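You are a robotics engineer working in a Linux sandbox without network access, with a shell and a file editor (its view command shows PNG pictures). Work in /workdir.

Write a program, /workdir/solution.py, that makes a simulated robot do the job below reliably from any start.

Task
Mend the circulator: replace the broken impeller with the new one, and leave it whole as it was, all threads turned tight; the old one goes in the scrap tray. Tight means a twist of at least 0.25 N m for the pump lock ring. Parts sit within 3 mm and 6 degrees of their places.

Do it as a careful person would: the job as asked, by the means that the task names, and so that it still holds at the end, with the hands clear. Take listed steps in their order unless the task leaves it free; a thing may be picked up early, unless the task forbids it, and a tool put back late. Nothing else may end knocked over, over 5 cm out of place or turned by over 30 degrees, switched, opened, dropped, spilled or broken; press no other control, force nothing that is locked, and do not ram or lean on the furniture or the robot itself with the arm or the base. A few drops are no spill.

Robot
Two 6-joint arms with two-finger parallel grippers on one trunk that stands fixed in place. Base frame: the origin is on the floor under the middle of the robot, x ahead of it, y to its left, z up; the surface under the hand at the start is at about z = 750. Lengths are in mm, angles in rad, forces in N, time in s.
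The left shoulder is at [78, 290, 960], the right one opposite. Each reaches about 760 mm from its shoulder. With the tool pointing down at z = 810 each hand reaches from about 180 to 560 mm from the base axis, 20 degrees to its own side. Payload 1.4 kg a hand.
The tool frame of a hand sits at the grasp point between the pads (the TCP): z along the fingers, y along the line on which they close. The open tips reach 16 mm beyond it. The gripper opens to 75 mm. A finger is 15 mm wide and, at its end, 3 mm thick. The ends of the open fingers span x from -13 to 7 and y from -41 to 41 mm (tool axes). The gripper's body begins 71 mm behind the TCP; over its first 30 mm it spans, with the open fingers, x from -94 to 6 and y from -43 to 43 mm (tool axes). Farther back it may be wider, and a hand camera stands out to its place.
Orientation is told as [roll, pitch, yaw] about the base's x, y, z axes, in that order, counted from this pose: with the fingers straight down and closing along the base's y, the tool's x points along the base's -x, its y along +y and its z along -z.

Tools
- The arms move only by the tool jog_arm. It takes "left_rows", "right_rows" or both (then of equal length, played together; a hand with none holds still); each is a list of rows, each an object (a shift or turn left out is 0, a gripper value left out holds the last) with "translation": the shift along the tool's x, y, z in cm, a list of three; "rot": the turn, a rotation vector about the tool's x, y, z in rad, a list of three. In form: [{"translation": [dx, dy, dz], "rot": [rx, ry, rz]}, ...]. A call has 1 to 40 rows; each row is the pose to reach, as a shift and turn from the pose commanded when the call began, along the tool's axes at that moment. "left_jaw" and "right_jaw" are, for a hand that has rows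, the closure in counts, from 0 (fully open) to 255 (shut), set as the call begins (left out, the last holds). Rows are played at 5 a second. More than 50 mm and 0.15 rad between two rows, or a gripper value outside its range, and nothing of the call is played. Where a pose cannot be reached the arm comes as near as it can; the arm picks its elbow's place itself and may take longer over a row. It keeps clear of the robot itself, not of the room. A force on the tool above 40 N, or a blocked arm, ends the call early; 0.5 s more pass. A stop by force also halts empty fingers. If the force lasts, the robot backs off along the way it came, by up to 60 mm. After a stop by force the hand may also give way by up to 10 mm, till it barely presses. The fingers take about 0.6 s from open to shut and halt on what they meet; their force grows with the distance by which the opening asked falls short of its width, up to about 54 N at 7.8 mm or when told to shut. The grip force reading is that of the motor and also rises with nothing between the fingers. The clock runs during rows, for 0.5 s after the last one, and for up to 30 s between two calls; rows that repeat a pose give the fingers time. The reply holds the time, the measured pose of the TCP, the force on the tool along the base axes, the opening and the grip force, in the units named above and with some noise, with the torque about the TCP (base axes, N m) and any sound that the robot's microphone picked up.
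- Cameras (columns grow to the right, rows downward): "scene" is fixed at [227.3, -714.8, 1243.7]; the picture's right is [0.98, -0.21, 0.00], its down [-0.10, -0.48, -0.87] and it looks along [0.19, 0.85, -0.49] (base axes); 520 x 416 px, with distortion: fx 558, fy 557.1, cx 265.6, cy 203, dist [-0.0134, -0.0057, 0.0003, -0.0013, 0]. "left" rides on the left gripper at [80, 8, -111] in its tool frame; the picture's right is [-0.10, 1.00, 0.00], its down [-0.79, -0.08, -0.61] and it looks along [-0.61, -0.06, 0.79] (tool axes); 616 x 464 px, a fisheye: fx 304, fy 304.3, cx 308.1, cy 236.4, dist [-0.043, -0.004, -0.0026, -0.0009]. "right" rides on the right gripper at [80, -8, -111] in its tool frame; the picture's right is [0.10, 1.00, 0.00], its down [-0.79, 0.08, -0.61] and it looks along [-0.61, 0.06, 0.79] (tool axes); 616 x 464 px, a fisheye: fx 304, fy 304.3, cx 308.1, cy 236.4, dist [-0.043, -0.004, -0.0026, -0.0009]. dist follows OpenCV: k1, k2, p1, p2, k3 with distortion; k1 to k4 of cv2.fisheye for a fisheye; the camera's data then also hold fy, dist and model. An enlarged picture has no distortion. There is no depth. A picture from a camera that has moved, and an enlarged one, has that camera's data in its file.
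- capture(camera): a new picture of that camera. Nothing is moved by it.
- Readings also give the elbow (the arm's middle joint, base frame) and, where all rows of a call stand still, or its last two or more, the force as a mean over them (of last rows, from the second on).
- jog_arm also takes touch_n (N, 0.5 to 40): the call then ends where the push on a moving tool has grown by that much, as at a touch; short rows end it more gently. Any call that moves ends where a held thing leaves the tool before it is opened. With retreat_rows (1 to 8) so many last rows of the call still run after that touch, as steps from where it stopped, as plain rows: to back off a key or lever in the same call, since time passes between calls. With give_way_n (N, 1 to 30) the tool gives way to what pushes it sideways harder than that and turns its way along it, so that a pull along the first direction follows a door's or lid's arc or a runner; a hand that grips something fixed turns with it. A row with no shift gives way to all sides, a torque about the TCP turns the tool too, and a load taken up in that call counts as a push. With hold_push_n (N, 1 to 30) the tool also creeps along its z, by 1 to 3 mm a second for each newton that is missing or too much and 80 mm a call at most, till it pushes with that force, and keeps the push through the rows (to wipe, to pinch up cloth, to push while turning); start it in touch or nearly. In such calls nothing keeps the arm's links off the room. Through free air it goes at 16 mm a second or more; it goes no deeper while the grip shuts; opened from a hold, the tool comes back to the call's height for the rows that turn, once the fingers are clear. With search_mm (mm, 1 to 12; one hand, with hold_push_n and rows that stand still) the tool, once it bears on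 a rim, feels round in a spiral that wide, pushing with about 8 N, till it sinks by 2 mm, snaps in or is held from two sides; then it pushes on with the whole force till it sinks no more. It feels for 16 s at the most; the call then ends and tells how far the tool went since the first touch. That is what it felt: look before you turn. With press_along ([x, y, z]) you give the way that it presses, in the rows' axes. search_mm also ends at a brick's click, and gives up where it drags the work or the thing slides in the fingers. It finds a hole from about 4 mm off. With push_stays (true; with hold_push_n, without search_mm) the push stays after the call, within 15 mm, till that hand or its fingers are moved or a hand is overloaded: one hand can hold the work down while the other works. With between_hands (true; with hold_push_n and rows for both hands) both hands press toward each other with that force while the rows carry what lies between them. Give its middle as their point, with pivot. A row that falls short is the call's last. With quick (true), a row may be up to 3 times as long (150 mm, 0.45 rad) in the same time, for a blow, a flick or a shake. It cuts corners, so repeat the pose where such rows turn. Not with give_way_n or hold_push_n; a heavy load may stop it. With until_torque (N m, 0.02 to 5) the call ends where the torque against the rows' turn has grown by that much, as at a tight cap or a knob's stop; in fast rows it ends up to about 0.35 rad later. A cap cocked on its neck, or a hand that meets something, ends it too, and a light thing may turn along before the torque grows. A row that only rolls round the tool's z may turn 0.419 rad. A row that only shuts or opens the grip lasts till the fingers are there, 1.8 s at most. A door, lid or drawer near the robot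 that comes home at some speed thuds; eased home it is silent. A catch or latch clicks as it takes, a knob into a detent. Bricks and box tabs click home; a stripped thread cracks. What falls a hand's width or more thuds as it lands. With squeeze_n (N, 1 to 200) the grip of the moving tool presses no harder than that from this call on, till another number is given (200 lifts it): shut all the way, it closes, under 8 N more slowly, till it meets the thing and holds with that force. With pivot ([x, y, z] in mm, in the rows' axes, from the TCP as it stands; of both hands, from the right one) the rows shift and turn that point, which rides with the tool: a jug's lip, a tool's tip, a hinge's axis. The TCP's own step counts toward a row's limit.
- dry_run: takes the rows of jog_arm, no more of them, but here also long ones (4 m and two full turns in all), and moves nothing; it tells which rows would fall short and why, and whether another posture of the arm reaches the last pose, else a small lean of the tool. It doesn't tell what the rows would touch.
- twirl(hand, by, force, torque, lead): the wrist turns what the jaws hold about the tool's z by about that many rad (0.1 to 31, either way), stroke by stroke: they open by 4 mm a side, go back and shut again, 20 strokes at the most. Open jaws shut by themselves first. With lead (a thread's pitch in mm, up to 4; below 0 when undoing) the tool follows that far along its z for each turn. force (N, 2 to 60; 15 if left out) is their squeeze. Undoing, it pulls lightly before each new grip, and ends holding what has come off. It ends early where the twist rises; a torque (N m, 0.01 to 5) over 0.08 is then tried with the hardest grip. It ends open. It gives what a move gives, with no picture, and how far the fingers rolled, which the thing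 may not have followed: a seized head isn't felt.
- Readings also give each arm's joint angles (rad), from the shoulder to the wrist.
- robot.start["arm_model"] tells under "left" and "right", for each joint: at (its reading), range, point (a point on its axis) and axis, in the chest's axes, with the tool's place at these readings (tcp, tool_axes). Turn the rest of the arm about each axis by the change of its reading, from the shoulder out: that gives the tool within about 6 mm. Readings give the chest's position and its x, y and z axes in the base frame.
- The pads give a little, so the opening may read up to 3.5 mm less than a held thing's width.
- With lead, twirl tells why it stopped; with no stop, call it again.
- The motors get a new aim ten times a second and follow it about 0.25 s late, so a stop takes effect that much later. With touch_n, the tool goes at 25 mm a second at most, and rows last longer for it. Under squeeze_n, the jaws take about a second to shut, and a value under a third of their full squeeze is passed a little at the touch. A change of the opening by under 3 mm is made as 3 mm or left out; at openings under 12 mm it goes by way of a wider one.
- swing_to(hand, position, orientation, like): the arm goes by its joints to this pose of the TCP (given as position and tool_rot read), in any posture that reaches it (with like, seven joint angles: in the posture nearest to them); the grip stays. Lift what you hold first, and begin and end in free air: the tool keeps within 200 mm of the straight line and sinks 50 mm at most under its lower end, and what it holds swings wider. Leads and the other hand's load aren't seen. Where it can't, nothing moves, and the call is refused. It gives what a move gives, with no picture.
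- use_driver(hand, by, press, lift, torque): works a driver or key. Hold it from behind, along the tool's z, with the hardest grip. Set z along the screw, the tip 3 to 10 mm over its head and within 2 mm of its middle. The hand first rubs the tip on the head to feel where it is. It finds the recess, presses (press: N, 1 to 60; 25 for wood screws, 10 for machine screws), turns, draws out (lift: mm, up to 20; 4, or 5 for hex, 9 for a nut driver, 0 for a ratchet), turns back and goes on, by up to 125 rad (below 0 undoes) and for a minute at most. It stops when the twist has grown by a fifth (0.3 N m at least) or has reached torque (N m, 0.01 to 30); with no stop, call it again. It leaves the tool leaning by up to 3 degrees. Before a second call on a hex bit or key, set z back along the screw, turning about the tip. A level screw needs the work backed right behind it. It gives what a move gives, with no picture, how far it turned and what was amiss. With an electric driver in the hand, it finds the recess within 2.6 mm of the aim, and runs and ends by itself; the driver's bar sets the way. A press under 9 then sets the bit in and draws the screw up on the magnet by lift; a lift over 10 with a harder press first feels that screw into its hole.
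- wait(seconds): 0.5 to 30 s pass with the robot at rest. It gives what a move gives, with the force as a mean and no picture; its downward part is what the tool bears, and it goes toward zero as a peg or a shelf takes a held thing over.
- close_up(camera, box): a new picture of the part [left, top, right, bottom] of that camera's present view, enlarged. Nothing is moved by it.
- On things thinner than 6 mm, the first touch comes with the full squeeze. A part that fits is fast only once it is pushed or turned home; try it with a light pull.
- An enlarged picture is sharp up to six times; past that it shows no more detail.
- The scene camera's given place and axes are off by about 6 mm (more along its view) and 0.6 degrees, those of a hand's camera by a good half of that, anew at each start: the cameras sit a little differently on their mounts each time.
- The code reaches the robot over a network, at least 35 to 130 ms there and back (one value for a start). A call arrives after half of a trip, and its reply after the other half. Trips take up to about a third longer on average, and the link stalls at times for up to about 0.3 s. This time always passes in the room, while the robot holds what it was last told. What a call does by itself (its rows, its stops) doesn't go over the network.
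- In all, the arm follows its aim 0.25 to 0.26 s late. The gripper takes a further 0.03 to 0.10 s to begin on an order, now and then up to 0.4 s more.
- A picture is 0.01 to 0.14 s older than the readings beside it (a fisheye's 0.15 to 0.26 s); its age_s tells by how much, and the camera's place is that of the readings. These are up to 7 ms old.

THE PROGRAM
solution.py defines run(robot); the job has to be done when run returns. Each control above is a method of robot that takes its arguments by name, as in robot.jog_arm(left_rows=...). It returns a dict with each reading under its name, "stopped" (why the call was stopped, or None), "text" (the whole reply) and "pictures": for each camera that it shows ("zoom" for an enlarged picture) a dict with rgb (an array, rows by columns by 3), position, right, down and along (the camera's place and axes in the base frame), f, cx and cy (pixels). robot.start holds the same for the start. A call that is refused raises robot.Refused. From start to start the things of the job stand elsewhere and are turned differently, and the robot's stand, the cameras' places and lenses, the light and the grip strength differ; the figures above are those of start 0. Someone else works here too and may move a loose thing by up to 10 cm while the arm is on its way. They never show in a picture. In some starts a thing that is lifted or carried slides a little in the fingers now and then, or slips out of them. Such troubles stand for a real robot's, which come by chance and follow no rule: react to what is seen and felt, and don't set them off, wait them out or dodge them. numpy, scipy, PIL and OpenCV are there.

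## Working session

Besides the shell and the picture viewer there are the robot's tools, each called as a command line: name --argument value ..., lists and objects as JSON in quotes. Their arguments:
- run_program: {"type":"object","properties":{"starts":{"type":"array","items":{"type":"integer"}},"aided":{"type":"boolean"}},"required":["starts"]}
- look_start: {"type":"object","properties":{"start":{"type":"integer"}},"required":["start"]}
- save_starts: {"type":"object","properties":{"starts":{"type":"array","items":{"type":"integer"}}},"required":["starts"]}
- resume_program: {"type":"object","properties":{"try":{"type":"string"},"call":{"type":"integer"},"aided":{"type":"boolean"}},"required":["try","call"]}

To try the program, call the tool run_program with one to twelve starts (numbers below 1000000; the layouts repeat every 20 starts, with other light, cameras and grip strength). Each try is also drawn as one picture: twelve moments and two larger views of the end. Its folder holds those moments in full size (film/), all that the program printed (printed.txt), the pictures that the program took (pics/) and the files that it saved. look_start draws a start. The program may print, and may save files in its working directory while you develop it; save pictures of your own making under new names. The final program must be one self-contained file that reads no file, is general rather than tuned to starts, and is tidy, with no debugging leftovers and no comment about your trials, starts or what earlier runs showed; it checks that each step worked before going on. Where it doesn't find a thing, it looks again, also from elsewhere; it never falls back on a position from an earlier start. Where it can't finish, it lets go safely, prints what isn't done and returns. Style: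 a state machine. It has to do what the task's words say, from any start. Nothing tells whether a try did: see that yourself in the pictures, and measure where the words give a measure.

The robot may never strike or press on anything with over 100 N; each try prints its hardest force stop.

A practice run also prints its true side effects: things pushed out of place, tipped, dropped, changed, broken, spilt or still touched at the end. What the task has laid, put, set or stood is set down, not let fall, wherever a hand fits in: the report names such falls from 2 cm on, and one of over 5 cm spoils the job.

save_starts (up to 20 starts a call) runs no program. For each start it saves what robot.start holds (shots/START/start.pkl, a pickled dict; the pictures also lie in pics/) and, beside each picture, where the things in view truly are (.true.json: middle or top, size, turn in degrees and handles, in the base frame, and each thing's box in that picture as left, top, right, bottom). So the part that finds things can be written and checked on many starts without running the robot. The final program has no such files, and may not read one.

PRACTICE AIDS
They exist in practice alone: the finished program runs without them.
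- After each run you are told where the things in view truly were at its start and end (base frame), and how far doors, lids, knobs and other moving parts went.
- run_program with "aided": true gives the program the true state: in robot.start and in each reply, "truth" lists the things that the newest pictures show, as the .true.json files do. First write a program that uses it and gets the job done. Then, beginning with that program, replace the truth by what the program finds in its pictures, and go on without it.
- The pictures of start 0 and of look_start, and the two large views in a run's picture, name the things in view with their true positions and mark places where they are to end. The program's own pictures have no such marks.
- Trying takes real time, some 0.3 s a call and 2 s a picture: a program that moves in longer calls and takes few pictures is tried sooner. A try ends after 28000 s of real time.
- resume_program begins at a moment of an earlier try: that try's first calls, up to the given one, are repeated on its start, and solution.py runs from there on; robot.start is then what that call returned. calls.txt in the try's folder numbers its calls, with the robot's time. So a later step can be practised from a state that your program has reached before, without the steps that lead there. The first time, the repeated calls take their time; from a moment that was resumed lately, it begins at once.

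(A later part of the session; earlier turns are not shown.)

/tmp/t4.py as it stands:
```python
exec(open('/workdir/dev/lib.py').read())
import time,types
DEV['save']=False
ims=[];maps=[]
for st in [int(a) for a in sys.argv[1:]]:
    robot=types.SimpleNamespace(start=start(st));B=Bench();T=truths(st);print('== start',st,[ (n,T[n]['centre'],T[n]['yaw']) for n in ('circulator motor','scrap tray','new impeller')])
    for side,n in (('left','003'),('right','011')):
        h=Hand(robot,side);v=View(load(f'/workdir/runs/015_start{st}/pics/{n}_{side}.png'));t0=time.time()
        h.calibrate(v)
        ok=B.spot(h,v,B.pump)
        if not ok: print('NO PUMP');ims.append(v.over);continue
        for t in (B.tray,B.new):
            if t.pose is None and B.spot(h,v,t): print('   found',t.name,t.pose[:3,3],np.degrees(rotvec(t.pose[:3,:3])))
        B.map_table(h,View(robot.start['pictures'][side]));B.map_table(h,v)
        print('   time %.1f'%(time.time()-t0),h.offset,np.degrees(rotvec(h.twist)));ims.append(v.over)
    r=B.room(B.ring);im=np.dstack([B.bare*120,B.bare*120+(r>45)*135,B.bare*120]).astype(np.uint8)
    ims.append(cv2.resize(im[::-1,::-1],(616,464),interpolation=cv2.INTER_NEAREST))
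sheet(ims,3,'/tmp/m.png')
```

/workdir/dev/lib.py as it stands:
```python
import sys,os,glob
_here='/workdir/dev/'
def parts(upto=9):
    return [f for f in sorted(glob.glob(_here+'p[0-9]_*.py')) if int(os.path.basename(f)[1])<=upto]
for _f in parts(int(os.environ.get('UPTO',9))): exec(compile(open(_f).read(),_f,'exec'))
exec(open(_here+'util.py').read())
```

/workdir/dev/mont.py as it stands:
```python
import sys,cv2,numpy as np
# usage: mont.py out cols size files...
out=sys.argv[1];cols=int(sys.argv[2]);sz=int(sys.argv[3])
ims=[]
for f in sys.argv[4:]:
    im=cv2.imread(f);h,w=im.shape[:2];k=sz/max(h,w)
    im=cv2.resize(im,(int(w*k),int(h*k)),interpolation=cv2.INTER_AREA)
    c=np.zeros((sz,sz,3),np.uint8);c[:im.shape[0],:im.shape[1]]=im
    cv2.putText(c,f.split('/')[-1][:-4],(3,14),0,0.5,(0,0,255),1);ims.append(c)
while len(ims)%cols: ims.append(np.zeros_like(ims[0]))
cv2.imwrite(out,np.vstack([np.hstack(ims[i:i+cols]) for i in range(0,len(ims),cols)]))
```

```bash
cd /workdir; cat runs/013_start4/printed.txt | cut -c1-260 | head -120; ls runs/013_start4 runs/014_start4
```

```text
      t162 l 2 {} at [372.01   2.11 870.57] miss [-0.2 -0.8  4.6] [ 0.  -0.6  0. ] F [0.0, -0.3, -0.4] T [0.02, 0.02, -0.01] gap 58.4 lee 0.34
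      t163 l 2 {} at [373.8    3.02 861.6 ] miss [1.6 0.1 3.6] [-0.2 -0.2  0.1] F [-0.8, -0.6, 0.6] T [0.01, -0.03, 0.01] gap 58.4 lee 0.34
   look pump 1 0.99 406 [0.05 0.04 0.15 0.   0.   0.  ] changed [-0.63 -0.04  0.53] [ 0.05 -0.11 -0.11]
   look lock ring 2 0.96 172 [0.17 0.11 0.2  0.   0.   0.08] rel pump [ 1.35 -1.06 94.5 ] axis [-0.27  0.18] in tool [ 2.7  -0.78 17.45]
      truth [('rculator motor', [373.0, 4.0, 792.0], -97.0, 0), ('new impeller', [374.0, 192.0, 772.0], -93.0, 0), ('pump cover', [374.0, 3.0, 841.0], -96.0, 0), ('pump lock ring', [375.0, 3.0, 852.0], -59.0, 1), ('roken impeller', [373.0, 4.0, 828.0], -97.0, 
      t164 l 2 {} at [371.88   3.69 853.92] miss [-0.3  0.7 -0.1] [ 0.  -0.2 -0. ] F [-0.9, -0.5, -0.1] T [0.02, -0.02, -0.01] gap 58.4 lee 0.34
      t165 l 2 {} at [372.18   2.79 852.12] miss [-0.  -0.2  0.1] [-0.  -0.3 -0. ] F [-0.1, 0.3, 0.9] T [0.03, 0.01, 0.0] gap 58.4 lee 0.34
   look pump 3 0.98 390 [0.05 0.04 0.14 0.   0.   0.  ] changed [0.63 1.02 0.05] [-0.11 -0.12  0.05]
   look lock ring 4 0.96 153 [0.17 0.11 0.19 0.   0.   0.08] rel pump [ 0.54 -0.29 84.42] axis [-0.12  0.25] in tool [ 3.   -0.43 17.51]
      truth [('rculator motor', [373.0, 4.0, 792.0], -97.0, 0), ('new impeller', [374.0, 192.0, 772.0], -93.0, 0), ('pump cover', [374.0, 3.0, 841.0], -96.0, 0), ('pump lock ring', [375.0, 4.0, 842.0], -59.0, 1), ('roken impeller', [373.0, 4.0, 828.0], -97.0, 
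      t168 l 4 {'touch_n': 4} at [372.32   3.34 846.31] miss [ 0.   0.4 -1.6] [ 0.1  0.4 -0.1] F [-2.1, 0.8, 0.4] T [-0.39, -0.63, -0.02] gap 58.4 lee 0.34 stopped in row 4 (left hand): the force on the tool changed by as much as was asked; the commanded pose 
   look pump 5 0.97 365 [0.06 0.05 0.13 0.   0.   0.  ] changed [-0.18  0.17 -0.46] [-0.35  0.    0.02]
   look lock ring 6 0.97 140 [0.16 0.11 0.2  0.01 0.01 0.08] rel pump [-0.19 -0.23 78.19] axis [-0.24 -0.42] in tool [ 2.59 -0.36 17.49]
      truth [('rculator motor', [374.0, 4.0, 792.0], -97.0, 0), ('new impeller', [374.0, 192.0, 772.0], -93.0, 0), ('pump cover', [374.0, 3.0, 841.0], -96.0, 0), ('pump lock ring', [374.0, 4.0, 836.0], -60.0, 0), ('roken impeller', [373.0, 4.0, 828.0], -97.0, 
      t169 l 3 {'touch_n': 4} at [372.44   3.91 845.53] miss [0.  0.8 3.6] [ 0.3 -0.2  0.1] F [-2.9, 0.9, 0.3] T [-0.28, -0.64, 0.06] gap 58.4 lee 0.34
   look pump 7 0.98 364 [0.06 0.05 0.13 0.   0.   0.  ] changed [-0.49 -0.65  0.36] [ 0.06  0.02 -0.11]
   look lock ring 8 0.97 139 [0.17 0.12 0.2  0.01 0.01 0.08] rel pump [-0.2  -0.21 78.18] axis [-0.28 -0.37] in tool [ 2.26 -0.42 17.59]
      truth [('rculator motor', [373.0, 4.0, 792.0], -97.0, 0), ('new impeller', [374.0, 192.0, 772.0], -93.0, 0), ('pump cover', [374.0, 3.0, 841.0], -96.0, 0), ('pump lock ring', [374.0, 4.0, 836.0], -60.0, 0), ('roken impeller', [373.0, 4.0, 828.0], -97.0, 
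      t174 l 17 {'until_torque': 0.3} at [370.67   3.23 845.2 ] miss [-2.3 -2.1  0.2] [ 0.1 -0.2  0.1] F [-1.9, -2.0, 3.0] T [0.38, -0.72, 0.05] gap 58.4 lee 0.49
   total -2.2
   look pump 9 0.95 438 [0.06 0.05 0.14 0.   0.   0.  ] changed [ 1.21  1.71 -0.31] [-0.41  0.11  0.35]
   look lock ring 10 0.88 127 [0.18 0.13 0.22 0.01 0.01 0.08] rel pump [-0.1   0.15 77.34] axis [-0.24  0.3 ] in tool [ 2.11  0.68 17.45]
      truth [('rculator motor', [373.0, 4.0, 792.0], -97.0, 0), ('new impeller', [374.0, 192.0, 772.0], -93.0, 0), ('pump cover', [374.0, 3.0, 841.0], -96.0, 0), ('pump lock ring', [373.0, 4.0, 835.0], 175.0, 0), ('roken impeller', [373.0, 4.0, 828.0], -97.0, 
      t176 l 3 {'squeeze_n': 200, 'left_jaw': 0} at [372.98   6.65 843.46] miss [ 1.1  1.7 -1.4] [0.  0.2 0.3] F [-0.1, 0.2, 1.3] T [0.05, 0.0, 0.05] gap 75.0 lee 0.49
   look pump 11 0.95 442 [0.06 0.05 0.14 0.   0.   0.  ] changed [ 0.46  0.02 -0.16] [0.01 0.08 0.05]
   look lock ring 12 0.93 152 [0.16 0.11 0.18 0.01 0.01 0.08] rel pump [-0.07  0.13 77.32] axis [-0.19  0.41] in tool [ 0.75 -1.32 16.11]
      truth [('rculator motor', [373.0, 4.0, 792.0], -97.0, 0), ('new impeller', [374.0, 192.0, 772.0], -93.0, 0), ('pump cover', [374.0, 3.0, 841.0], -96.0, 0), ('pump lock ring', [373.0, 4.0, 835.0], 175.0, 0), ('roken impeller', [373.0, 4.0, 828.0], -97.0, 
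      t181 l 17 {} at [371.29   1.97 841.79] miss [ 0.7 -0.8 -1.5] [-0.6  0.4 -0.4] F [-1.4, 1.2, -0.7] T [-0.02, 0.0, 0.01] gap 75.0 lee 0.34
      t182 l 2 {} at [373.25   4.96 847.5 ] miss [0.3 0.8 0.7] [-0.1 -0.1  0.1] F [-1.1, 1.7, -0.7] T [-0.05, 0.0, -0.01] gap 75.0 lee 0.33
      t183 l 3 {'squeeze_n': 200, 'left_jaw': 255} at [373.35   5.46 847.18] miss [ 0.1  0.5 -0.3] [ 0.1  0.2 -0.1] F [-1.5, 2.0, -0.5] T [-0.38, -0.43, 0.01] gap 58.4 lee 0.34
      t187 l 17 {'until_torque': 0.3} at [372.74   3.24 846.5 ] miss [-1.2  0.4  0.2] [ 0.6 -0.3  0.4] F [-2.9, 0.5, 0.2] T [0.13, -0.63, 0.06] gap 58.4 lee 0.50
   total -4.39
      t189 l 3 {'squeeze_n': 200, 'left_jaw': 0} at [373.73   2.43 846.44] miss [ 1.  -0.8 -0.1] [-0.1 -0.4 -0.4] F [-0.2, -0.7, -0.8] T [0.0, -0.02, 0.01] gap 75.0 lee 0.50
   look pump 13 0.97 444 [0.05 0.05 0.14 0.   0.   0.  ] changed [ 0.08  0.19 -0.09] [-0.03 -0.02 -0.03]
   look lock ring 14 0.94 153 [0.15 0.11 0.18 0.01 0.01 0.08] rel pump [-0.09  0.09 76.39] axis [-0.15  0.41] in tool [ 5.57 -0.62 19.22]
      truth [('rculator motor', [373.0, 4.0, 792.0], -97.0, 0), ('new impeller', [374.0, 192.0, 772.0], -93.0, 0), ('pump cover', [374.0, 3.0, 841.0], -96.0, 0), ('pump lock ring', [373.0, 4.0, 834.0], 49.0, 0), ('roken impeller', [373.0, 4.0, 828.0], -97.0, 0
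      t193 l 17 {} at [374.01   5.19 846.39] miss [ 0.4 -0.3  0. ] [-0.4  0.2 -0.3] F [0.0, 0.3, 0.6] T [0.03, 0.02, 0.01] gap 75.0 lee 0.35
      t194 l 3 {'squeeze_n': 200, 'left_jaw': 255} at [373.41   5.69 845.87] miss [-0.6  0.5 -0.5] [0.2 0.3 0.2] F [-0.7, -0.2, 0.2] T [-0.07, -0.08, 0.03] gap 58.4 lee 0.34
      t199 l 17 {'until_torque': 0.3} at [372.53   4.42 845.53] miss [-1.6  1.8  0.5] [0.6 0.1 0.3] F [-0.4, -0.6, 1.5] T [0.03, -0.29, 0.03] gap 58.2 lee 0.50
   total -6.59
      t200 l 3 {'squeeze_n': 200, 'left_jaw': 0} at [373.73   4.12 845.13] miss [ 1.2 -0.3 -0.4] [-0.3 -0.2  0.1] F [-0.3, -0.6, 0.4] T [-0.01, 0.01, 0.0] gap 75.0 lee 0.50
   look pump 15 0.99 438 [0.06 0.05 0.14 0.   0.   0.  ] changed [-0.17  0.1  -0.2 ] [0.02 0.02 0.03]
   look lock ring 16 0.94 152 [0.16 0.1  0.18 0.01 0.01 0.08] rel pump [-0.16  0.12 75.56] axis [-0.14  0.3 ] in tool [ 3.74 -1.18 18.99]
      truth [('rculator motor', [373.0, 4.0, 792.0], -97.0, 0), ('new impeller', [374.0, 192.0, 772.0], -93.0, 0), ('pump cover', [374.0, 3.0, 841.0], -96.0, 0), ('pump lock ring', [373.0, 4.0, 833.0], -77.0, 0), ('roken impeller', [373.0, 4.0, 828.0], -97.0, 
      t205 l 17 {} at [373.33   2.99 844.5 ] miss [ 0.8 -1.3 -0.4] [-0.4 -0.2 -0.6] F [-0.3, -0.4, 0.4] T [-0.02, -0.03, 0.01] gap 75.0 lee 0.35
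      t206 l 3 {'squeeze_n': 200, 'left_jaw': 255} at [371.93   3.5  844.48] miss [-1.4  0.5 -0. ] [0.2 0.3 0.2] F [-3.1, 2.7, -0.1] T [-0.38, -0.53, -0.04] gap 58.4 lee 0.34
      t210 l 17 {'until_torque': 0.3} at [371.38   6.52 843.77] miss [-1.8  1.4  0.2] [0.6 0.1 0.4] F [-2.4, -0.7, 1.7] T [0.16, -0.32, 0.03] gap 58.4 lee 0.50
   total -8.78
      t212 l 3 {'squeeze_n': 200, 'left_jaw': 0} at [371.87   6.02 843.88] miss [ 0.5 -0.5  0.1] [-0.2 -0.2  0. ] F [-0.8, 0.1, 1.4] T [0.03, 0.03, -0.02] gap 75.0 lee 0.50
   look pump 17 0.96 424 [0.06 0.05 0.14 0.   0.   0.  ] changed [-0.23  0.11  0.06] [-0.06  0.02 -0.04]
   look lock ring 18 0.97 155 [0.16 0.1  0.18 0.01 0.01 0.08] rel pump [-0.14  0.18 74.67] axis [-0.11  0.29] in tool [ 1.13 -0.12 19.37]
      truth [('rculator motor', [373.0, 4.0, 792.0], -97.0, 0), ('new impeller', [374.0, 192.0, 772.0], -93.0, 0), ('pump cover', [374.0, 3.0, 841.0], -96.0, 0), ('pump lock ring', [373.0, 4.0, 832.0], 158.0, 0), ('roken impeller', [373.0, 4.0, 828.0], -97.0, 
      t216 l 17 {} at [373.75  -0.69 842.99] miss [ 1.7 -2.3 -0.9] [-0.8 -0.2 -0.6] F [-0.3, -0.6, -0.9] T [0.0, 0.01, -0.06] gap 75.0 lee 0.35
      t217 l 2 {} at [373.61   4.79 841.4 ] miss [ 0.8  0.6 -2.8] [0.1 0.8 0.1] F [0.2, 0.3, 0.1] T [0.0, 0.01, 0.03] gap 75.0 lee 0.34
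      t218 l 2 {} at [372.82   5.07 844.61] miss [-0.   0.9  0.4] [ 0.1 -0.  -0.1] F [1.5, -1.2, 0.0] T [0.03, -0.01, -0.01] gap 75.0 lee 0.33
      t220 l 3 {'squeeze_n': 200, 'left_jaw': 255} at [372.52   5.37 844.2 ] miss [-0.3  0.3 -0.4] [0.  0.1 0.4] F [0.0, 0.3, 0.0] T [-0.02, 0.0, 0.02] gap 57.5 lee 0.33
      t224 l 17 {'until_torque': 0.3} at [372.41   4.14 843.89] miss [-2.   0.6  0.6] [ 0.6 -0.4  0.1] F [-3.7, 0.4, -0.3] T [0.03, -0.53, 0.05] gap 57.5 lee 0.50
   total -10.98
      t225 l 3 {'squeeze_n': 200, 'left_jaw': 0} at [372.91   3.74 843.9 ] miss [ 0.5 -0.4  0. ] [-0.2 -0.2  0. ] F [-1.0, -0.4, -0.2] T [0.01, 0.0, 0.01] gap 74.5 lee 0.51
   look pump 19 0.96 430 [0.05 0.05 0.13 0.   0.   0.  ] changed [-0.06 -0.26 -0.07] [ 0.02 -0.03  0.04]
   look lock ring 20 0.96 152 [0.15 0.1  0.18 0.01 0.01 0.08] rel pump [-0.09  0.04 73.69] axis [-0.21  0.46] in tool [ 4.45 -0.04 19.65]
      truth [('rculator motor', [373.0, 4.0, 792.0], -97.0, 0), ('new impeller', [374.0, 192.0, 772.0], -93.0, 0), ('pump cover', [374.0, 3.0, 841.0], -96.0, 0), ('pump lock ring', [373.0, 4.0, 832.0], 32.0, 0), ('roken impeller', [373.0, 4.0, 828.0], -97.0, 0
      t230 l 17 {} at [376.54   2.32 846.73] miss [ 3.  -1.9  2.9] [-0.8 -0.3 -0.5] F [1.0, -1.2, -0.9] T [0.01, 0.01, -0.01] gap 74.5 lee 0.34
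      t231 l 2 {} at [372.56   5.23 838.86] miss [-0.3  1.2 -4.3] [0.3 0.6 0.3] F [1.2, -0.7, 0.0] T [0.0, 0.03, -0.01] gap 74.5 lee 0.33
      t232 l 2 {} at [372.16   3.51 843.92] miss [-0.8 -0.5  0.7] [-0.  -0.1  0.1] F [1.7, -0.8, 0.1] T [0.02, 0.01, 0.02] gap 74.5 lee 0.33
      t233 l 3 {'squeeze_n': 200, 'left_jaw': 255} at [371.86   4.21 843.73] miss [-0.3  0.7 -0.2] [-0.1 -0.1 -0. ] F [0.0, 0.7, -0.2] T [-0.02, 0.02, -0.01] gap 58.4 lee 0.33
      t237 l 17 {'until_torque': 0.3} at [371.75   5.   843.07] miss [-2.1  0.2  0.2] [ 0.7 -0.3  0.1] F [-2.7, -0.7, -0.6] T [0.1, -0.46, 0.09] gap 58.4 lee 0.50
   total -13.18
      t239 l 3 {'squeeze_n': 200, 'left_jaw': 0} at [373.45   4.39 845.27] miss [ 1.7 -0.6  2.2] [-0.1 -0.1 -0.3] F [-0.6, -1.0, 0.2] T [0.03, -0.02, 0.02] gap 75.0 lee 0.50
   look pump 21 0.99 441 [0.06 0.05 0.14 0.   0.   0.  ] changed [0.37 0.03 0.14] [0.06 0.02 0.01]
   look lock ring 22 0.96 153 [0.15 0.11 0.18 0.01 0.01 0.08] rel pump [-0.06  0.1  72.84] axis [-0.2   0.24] in tool [ 4.33 -1.08 22.14]
      truth [('rculator motor', [373.0, 4.0, 792.0], -97.0, 0), ('new impeller', [374.0, 192.0, 772.0], -93.0, 0), ('pump cover', [374.0, 3.0, 841.0], -96.0, 0), ('pump lock ring', [373.0, 4.0, 831.0], -94.0, 0), ('roken impeller', [373.0, 4.0, 828.0], -97.0, 
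      t243 l 17 {} at [372.3    3.75 847.09] miss [ 0.1 -0.7  1.7] [-0.6  0.2 -0.1] F [-0.1, 0.5, -0.5] T [0.0, -0.02, 0.01] gap 75.0 lee 0.34
      t244 l 2 {} at [374.92   4.03 842.73] miss [ 2.  -0.1  0.4] [-0.4 -0.3  0.3] F [0.9, -1.3, 0.1] T [0.04, 0.0, 0.01] gap 75.0 lee 0.33
      t245 l 2 {} at [372.93   3.94 842.43] miss [-0.  -0.2  0.1] [-0.  -0.  -0.1] F [0.8, 0.3, 0.9] T [0.02, -0.03, 0.02] gap 75.0 lee 0.33
      t247 l 3 {'squeeze_n': 200, 'left_jaw': 255} at [372.54   4.45 841.92] miss [-0.4  0.5 -0.5] [0.3 0.2 0. ] F [1.5, -1.2, 1.1] T [0.17, 0.2, 0.04] gap 58.4 lee 0.33
      t251 l 17 {'until_torque': 0.3} at [371.92   4.42 841.05] miss [-1.7  0.3 -0. ] [ 0.6 -0.2  0.6] F [-1.6, -0.4, -0.2] T [0.2, -0.33, 0.02] gap 58.4 lee 0.51
   total -15.37
      t252 l 3 {'squeeze_n': 200, 'left_jaw': 0} at [372.12   4.42 841.06] miss [ 0.2 -0.   0. ] [-0.1 -0.1 -0.2] F [-0.8, 0.4, 1.1] T [0.01, -0.01, 0.02] gap 75.0 lee 0.51
   look pump 23 0.97 430 [0.06 0.05 0.14 0.   0.   0.  ] changed [ 0.16  0.42 -0.05] [-0.01 -0.02  0.04]
   look lock ring 24 0.96 153 [0.16 0.11 0.18 0.01 0.01 0.08] rel pump [-0.07  0.16 72.02] axis [-0.13  0.28] in tool [ 2.81  0.1  18.8 ]
      truth [('rculator motor', [373.0, 4.0, 792.0], -97.0, 0), ('new impeller', [374.0, 192.0, 772.0], -93.0, 0), ('pump cover', [374.0, 3.0, 841.0], -96.0, 0), ('pump lock ring', [373.0, 4.0, 830.0], 141.0, 0), ('roken impeller', [373.0, 4.0, 828.0], -97.0, 
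      t257 l 17 {} at [372.98   2.18 841.23] miss [ 0.2 -0.7  0.2] [-0.7  0.1 -0.7] F [0.3, -0.6, -0.4] T [0.01, -0.01, 0.0] gap 75.0 lee 0.34
      t258 l 2 {} at [371.91   4.67 838.56] miss [-1.   0.5 -3. ] [0.4 0.5 0.1] F [0.7, -0.8, 0.3] T [0.0, 0.02, -0.01] gap 75.0 lee 0.33
      t259 l 2 {} at [373.31   4.36 840.2 ] miss [ 0.4  0.2 -1.3] [ 0.2 -0.   0. ] F [0.4, 0.1, 0.0] T [0.03, -0.01, -0.02] gap 75.0 lee 0.33
      t260 l 3 {'squeeze_n': 200, 'left_jaw': 255} at [372.3    4.77 840.46] miss [-1.   0.4  0.3] [-0.1  0.2  0. ] F [-0.8, 0.7, 0.1] T [-0.01, -0.02, -0.04] gap 58.4 lee 0.33
      t264 l 17 {'until_torque': 0.3} at [372.29   5.54 839.72] miss [-1.7  1.4  0.1] [ 1.  -0.2  0.5] F [-1.4, -0.3, -0.2] T [0.09, -0.35, 0.05] gap 58.4 lee 0.51
   total -17.56
      t266 l 3 {'squeeze_n': 200, 'left_jaw': 0} at [374.37   4.25 840.57] miss [ 2.1 -1.3  0.8] [-0.6  0.1 -0. ] F [-0.1, 0.7, -0.6] T [0.04, 0.02, 0.0] gap 75.0 lee 0.50
   look pump 25 0.98 437 [0.05 0.05 0.14 0.   0.   0.  ] changed [-0.18 -0.2  -0.14] [-0.02  0.03 -0.03]
   look lock ring 26 0.89 141 [0.16 0.11 0.18 0.01 0.01 0.08] rel pump [-0.09  0.13 71.15] axis [-0.15  0.32] in tool [ 4.23 -1.31 18.81]
      truth [('rculator motor', [373.0, 4.0, 792.0], -97.0, 0), ('new impeller', [374.0, 192.0, 772.0], -93.0, 0), ('pump cover', [374.0, 3.0, 841.0], -96.0, 0), ('pump lock ring', [373.0, 4.0, 829.0], 15.0, 0), ('roken impeller', [373.0, 4.0, 828.0], -97.0, 0
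      t270 l 17 {} at [374.17   3.25 843.48] miss [ 1.9 -1.7  3. ] [-1.2 -0.8 -0.6] F [-0.3, -0.3, -0.6] T [0.01, -0.06, 0.01] gap 75.0 lee 0.34
      t272 l 2 {} at [372.     5.47 840.2 ] miss [-0.9  1.3 -0.5] [-0.1  0.5  0. ] F [-1.3, -0.2, 0.3] T [-0.02, 0.02, 0.0] gap 75.0 lee 0.34
      t273 l 3 {'squeeze_n': 200, 'left_jaw': 255} at [372.72   5.06 840.17] miss [ 0.7 -0.4 -0. ] [ 0.4 -0.4  0.1] F [-2.4, 1.1, 1.3] T [-0.37, -0.61, -0.03] gap 58.4 lee 0.33
      t279 l 38 {'until_torque': 0.3} at [373.24   4.29 839.89] miss [-0.8  0.7  0.6] [ 0.5 -0.2 46. ] F [1.9, -0.9, -0.4] T [0.09, 0.06, -0.05] gap 58.4 lee 0.50 stopped in row 25 (left hand): the torque grew by the amount asked; the commanded pose is now the
   total -18.95
   look pump 27 1.0 399 [0.04 0.06 0.11 0.   0.   0.  ] changed [-0.56 -0.22  0.19] [ 0.16  0.19 -0.11]
   look lock ring 28 0.91 125 [0.16 0.09 0.19 0.   0.   0.08] rel pump [ 0.    0.03 70.69] axis [-0.21  0.06] in tool [ 3.45 -0.18 19.08]
      truth [('rculator motor', [373.0, 4.0, 792.0], -97.0, 0), ('new impeller', [374.0, 192.0, 772.0], -93.0, 0), ('pump cover', [374.0, 3.0, 841.0], -96.0, 0), ('pump lock ring', [373.0, 4.0, 828.0], -65.0, 0), ('roken impeller', [373.0, 4.0, 828.0], -97.0, 
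   [0.02, 0.01, -0.03]
      t283 l 4 {} at [372.38   3.88 839.97] miss [-0.2 -0.2  0. ] [-0.  -0.   1.5] F [0.4, 0.1, 0.0] T [0.06, 0.0, 0.14] gap 58.4 lee 0.50
   total -18.96
      t284 l 4 {} at [372.38   3.97 839.97] miss [0.  0.1 0. ] [0.  0.  1.1] F [-0.1, -0.7, 0.0] T [0.11, -0.02, 0.27] gap 58.4 lee 0.50
   total -18.97
      t286 l 4 {} at [372.18   3.68 839.96] miss [-0.2 -0.3  0. ] [-0.   0.2  0.3] F [-1.0, -1.3, 0.4] T [0.23, -0.12, 0.34] gap 58.4 lee 0.50
   total -18.99
      t287 l 4 {} at [371.88   2.88 839.68] miss [-0.3 -0.8 -0.3] [0.  0.  0.3] F [-3.4, 2.2, 0.1] T [0.12, -0.2, 0.35] gap 58.4 lee 0.50
   total -19.02
      t288 l 3 {'squeeze_n': 200, 'left_jaw': 0} at [372.99   4.17 840.4 ] miss [1.1 1.3 0.7] [ 0.  -0.  -2.3] F [-1.0, 0.3, 0.0] T [0.02, 0.01, 0.03] gap 75.0 lee 0.50
   look pump 29 0.98 422 [0.05 0.06 0.11 0.   0.   0.  ] changed [0.01 0.29 0.22] [-0.04 -0.09  0.14]
   look lock ring 30 0.95 152 [0.15 0.06 0.16 0.   0.   0.08] rel pump [-0.01  0.05 70.58] axis [-0.25  0.13] in tool [ 3.66 -0.6  19.7 ]
      truth [('rculator motor', [373.0, 4.0, 792.0], -97.0, 0), ('new impeller', [374.0, 192.0, 772.0], -93.0, 0), ('pump cover', [374.0, 3.0, 841.0], -97.0, 0), ('pump lock ring', [373.0, 4.0, 828.0], -68.0, 0), ('roken impeller', [373.0, 4.0, 828.0], -97.0, 
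      t291 l 4 {} at [372.1    5.66 887.02] miss [-0.9  1.2 -3.6] [ 0.2  0.2 -0.4] F [-0.2, -0.1, 0.1] T [0.0, -0.07, -0.01] gap 75.0 lee 0.44
   look pump 31 0.96 432 [0.04 0.05 0.12 0.   0.   0.  ] changed [ 0.03 -0.31 -0.01] [ 0.03 -0.01  0.04]
   look lock ring 32 0.94 156 [0.14 0.07 0.2  0.01 0.   0.08] rel pump [-0.14  0.08 70.69] axis [-0.11  0.08] in tool [11.14 -1.72 65.37]
      truth [('rculator motor', [373.0, 4.0, 792.0], -97.0, 0), ('new impeller', [374.0, 192.0, 772.0], -93.0, 0), ('pump cover', [374.0, 3.0, 841.0], -97.0, 0), ('pump lock ring', [373.0, 4.0, 828.0], -68.0, 0), ('roken impeller', [373.0, 4.0, 828.0], -97.0, 
runs/013_start4:
calls.txt
film
film.png
fit_001.jpg
fit_003.jpg
fit_005.jpg
fit_007.jpg
fit_009.jpg
fit_011.jpg
fit_013.jpg
fit_015.jpg
fit_017.jpg
fit_019.jpg
fit_021.jpg
fit_023.jpg
fit_025.jpg
fit_027.jpg
fit_029.jpg
fit_031.jpg
pics
printed.txt
solution.py
state.pkl

runs/014_start4:
calls.txt
film
film.png
fit_001.jpg
fit_003.jpg
fit_005.jpg
fit_007.jpg
fit_009.jpg
fit_011.jpg
fit_013.jpg
pics
printed.txt
solution.py
```

```bash
cd /workdir; time python3 /tmp/t4.py 0 2 3 5 2>&1 | cut -c1-220
```

```text
== start 0 [('circulator motor', [446.0, -18.0, 792.0], -93.0), ('scrap tray', [438.0, -187.0, 764.0], -84.0), ('new impeller', [429.0, 208.0, 772.0], 146.0)]
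   calibrate left 0.95 [ 0.2  -5.89 -0.26]
   fit 1 pump 0.62 310
NO PUMP
   calibrate right 0.88 [ 1.36 -0.26  0.35]
   fit 2 pump 0.93 354
   pump placed [456.4  -24.98 750.  ] [  0.    -0.   -94.39]
   fit 3 scrap tray 0.75 196
   found scrap tray [ 443.15 -193.69  753.18] [ 0.25  1.62 94.32]
   fit 4 new impeller 0.59 78
   time 5.3 [0.   0.   1.95] [-0.83 -0.9   0.  ]
== start 2 [('circulator motor', [453.0, -13.0, 792.0], -97.0), ('scrap tray', [398.0, -193.0, 764.0], -80.0), ('new impeller', [384.0, 154.0, 772.0], -23.0)]
   calibrate left 0.84 [ 1.45 -0.98 -2.75]
   fit 5 pump 0.78 339
   pump placed [464.64 -14.44 750.  ] [ -0.    -0.   -98.69]
   fit 6 scrap tray 0.69 181
   found scrap tray [ 416.89 -209.88  735.41] [-2.06  1.36 98.35]
   fit 7 new impeller 0.63 83
   found new impeller [398.81 155.27 763.07] [ 0.63 -0.08  0.  ]
   time 5.7 [0.   0.   6.91] [-1.78 -3.5  -0.  ]
   calibrate right 0.88 [ 1.52  0.93 -3.3 ]
   fit 8 pump 0.84 351
   time 3.5 [11.12 -2.29 -3.14] [-0.26  2.71  0.25]
== start 3 [('circulator motor', [415.0, -14.0, 792.0], -83.0), ('scrap tray', [477.0, -192.0, 764.0], -89.0), ('new impeller', [452.0, 173.0, 772.0], -102.0)]
   calibrate left 0.92 [-2.15 -0.24  1.3 ]
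   fit 9 pump 0.84 385
   pump placed [418.37 -21.31 750.  ] [ -0.     0.   -84.04]
   fit 10 scrap tray 0.84 203
   found scrap tray [ 483.12 -208.48  744.28] [  0.82  -0.95 -90.6 ]
   fit 11 new impeller 0.67 89
   found new impeller [462.84 165.15 756.58] [-0.03 -0.17  0.  ]
   time 6.1 [-0.   -0.   -0.27] [-2.57 -0.04 -0.  ]
   calibrate right 0.96 [0.33 2.52 4.03]
   fit 12 pump 0.86 355
   time 3.5 [-0.23  0.06 -0.88] [-2.33  0.08 -3.09]
== start 5 [('circulator motor', [486.0, 34.0, 792.0], -87.0), ('scrap tray', [384.0, -154.0, 764.0], -89.0), ('new impeller', [428.0, 236.0, 772.0], -77.0)]
   calibrate left 0.94 [4.21 0.11 0.46]
   fit 13 pump 0.88 381
   pump placed [502.95  43.11 750.  ] [ -0.     0.   -86.48]
   fit 14 scrap tray 0.79 207
   found scrap tray [ 418.5  -164.    732.59] [ -5.24  -0.37 -91.34]
   fit 15 new impeller 0.75 98
   found new impeller [442.28 245.67 760.73] [0.43 1.01 0.  ]
   time 5.7 [ 0.   -0.    7.65] [ 0.13 -4.12  0.  ]
   calibrate right 0.88 [ 5.75  1.26 -1.08]
   fit 16 pump 0.88 337
   time 3.3 [17.19  4.6  -1.13] [ 0.03  0.37 -5.12]
real	0m37.271s
user	0m38.625s
sys	0m0.336s
```

View /tmp/m.png

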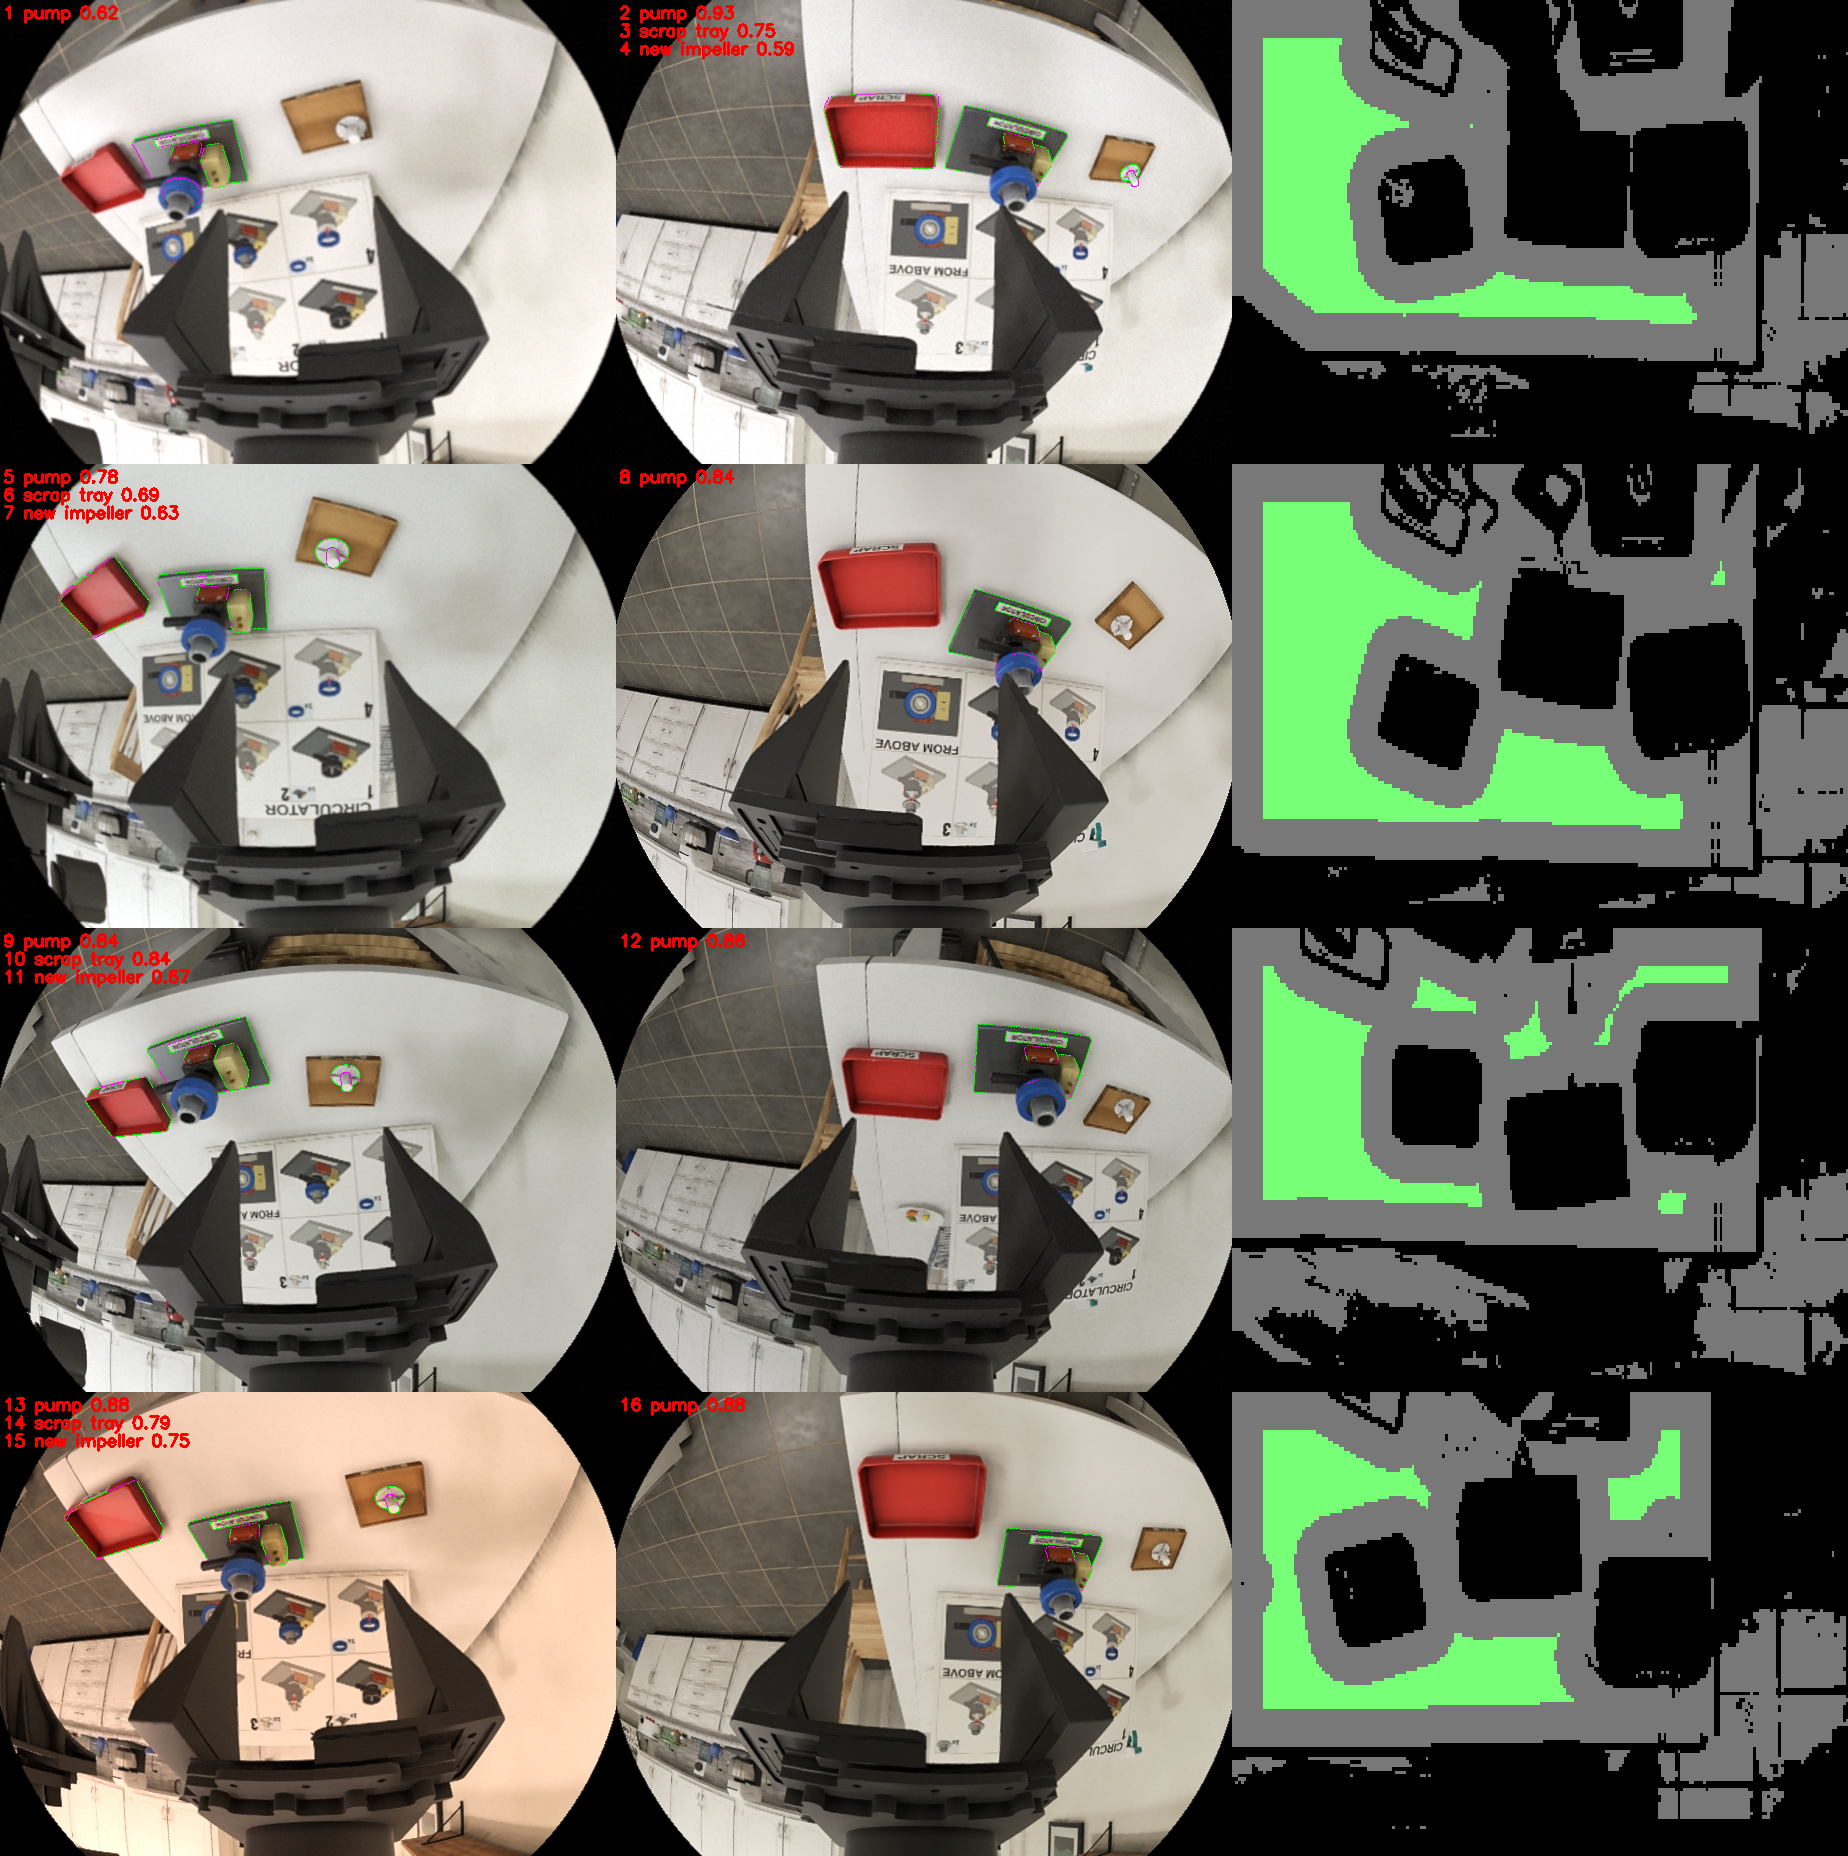

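```bash
cd /workdir; python3 dev/mont.py /tmp/n.png 3 520 runs/013_start4/fit_001.jpg runs/013_start4/fit_009.jpg runs/013_start4/fit_031.jpg; nproc; free -g
```

```text
2
               total        used        free      shared  buff/cache   available
Mem:               3           0           3           0           0           3
Swap:              0           0           0
```

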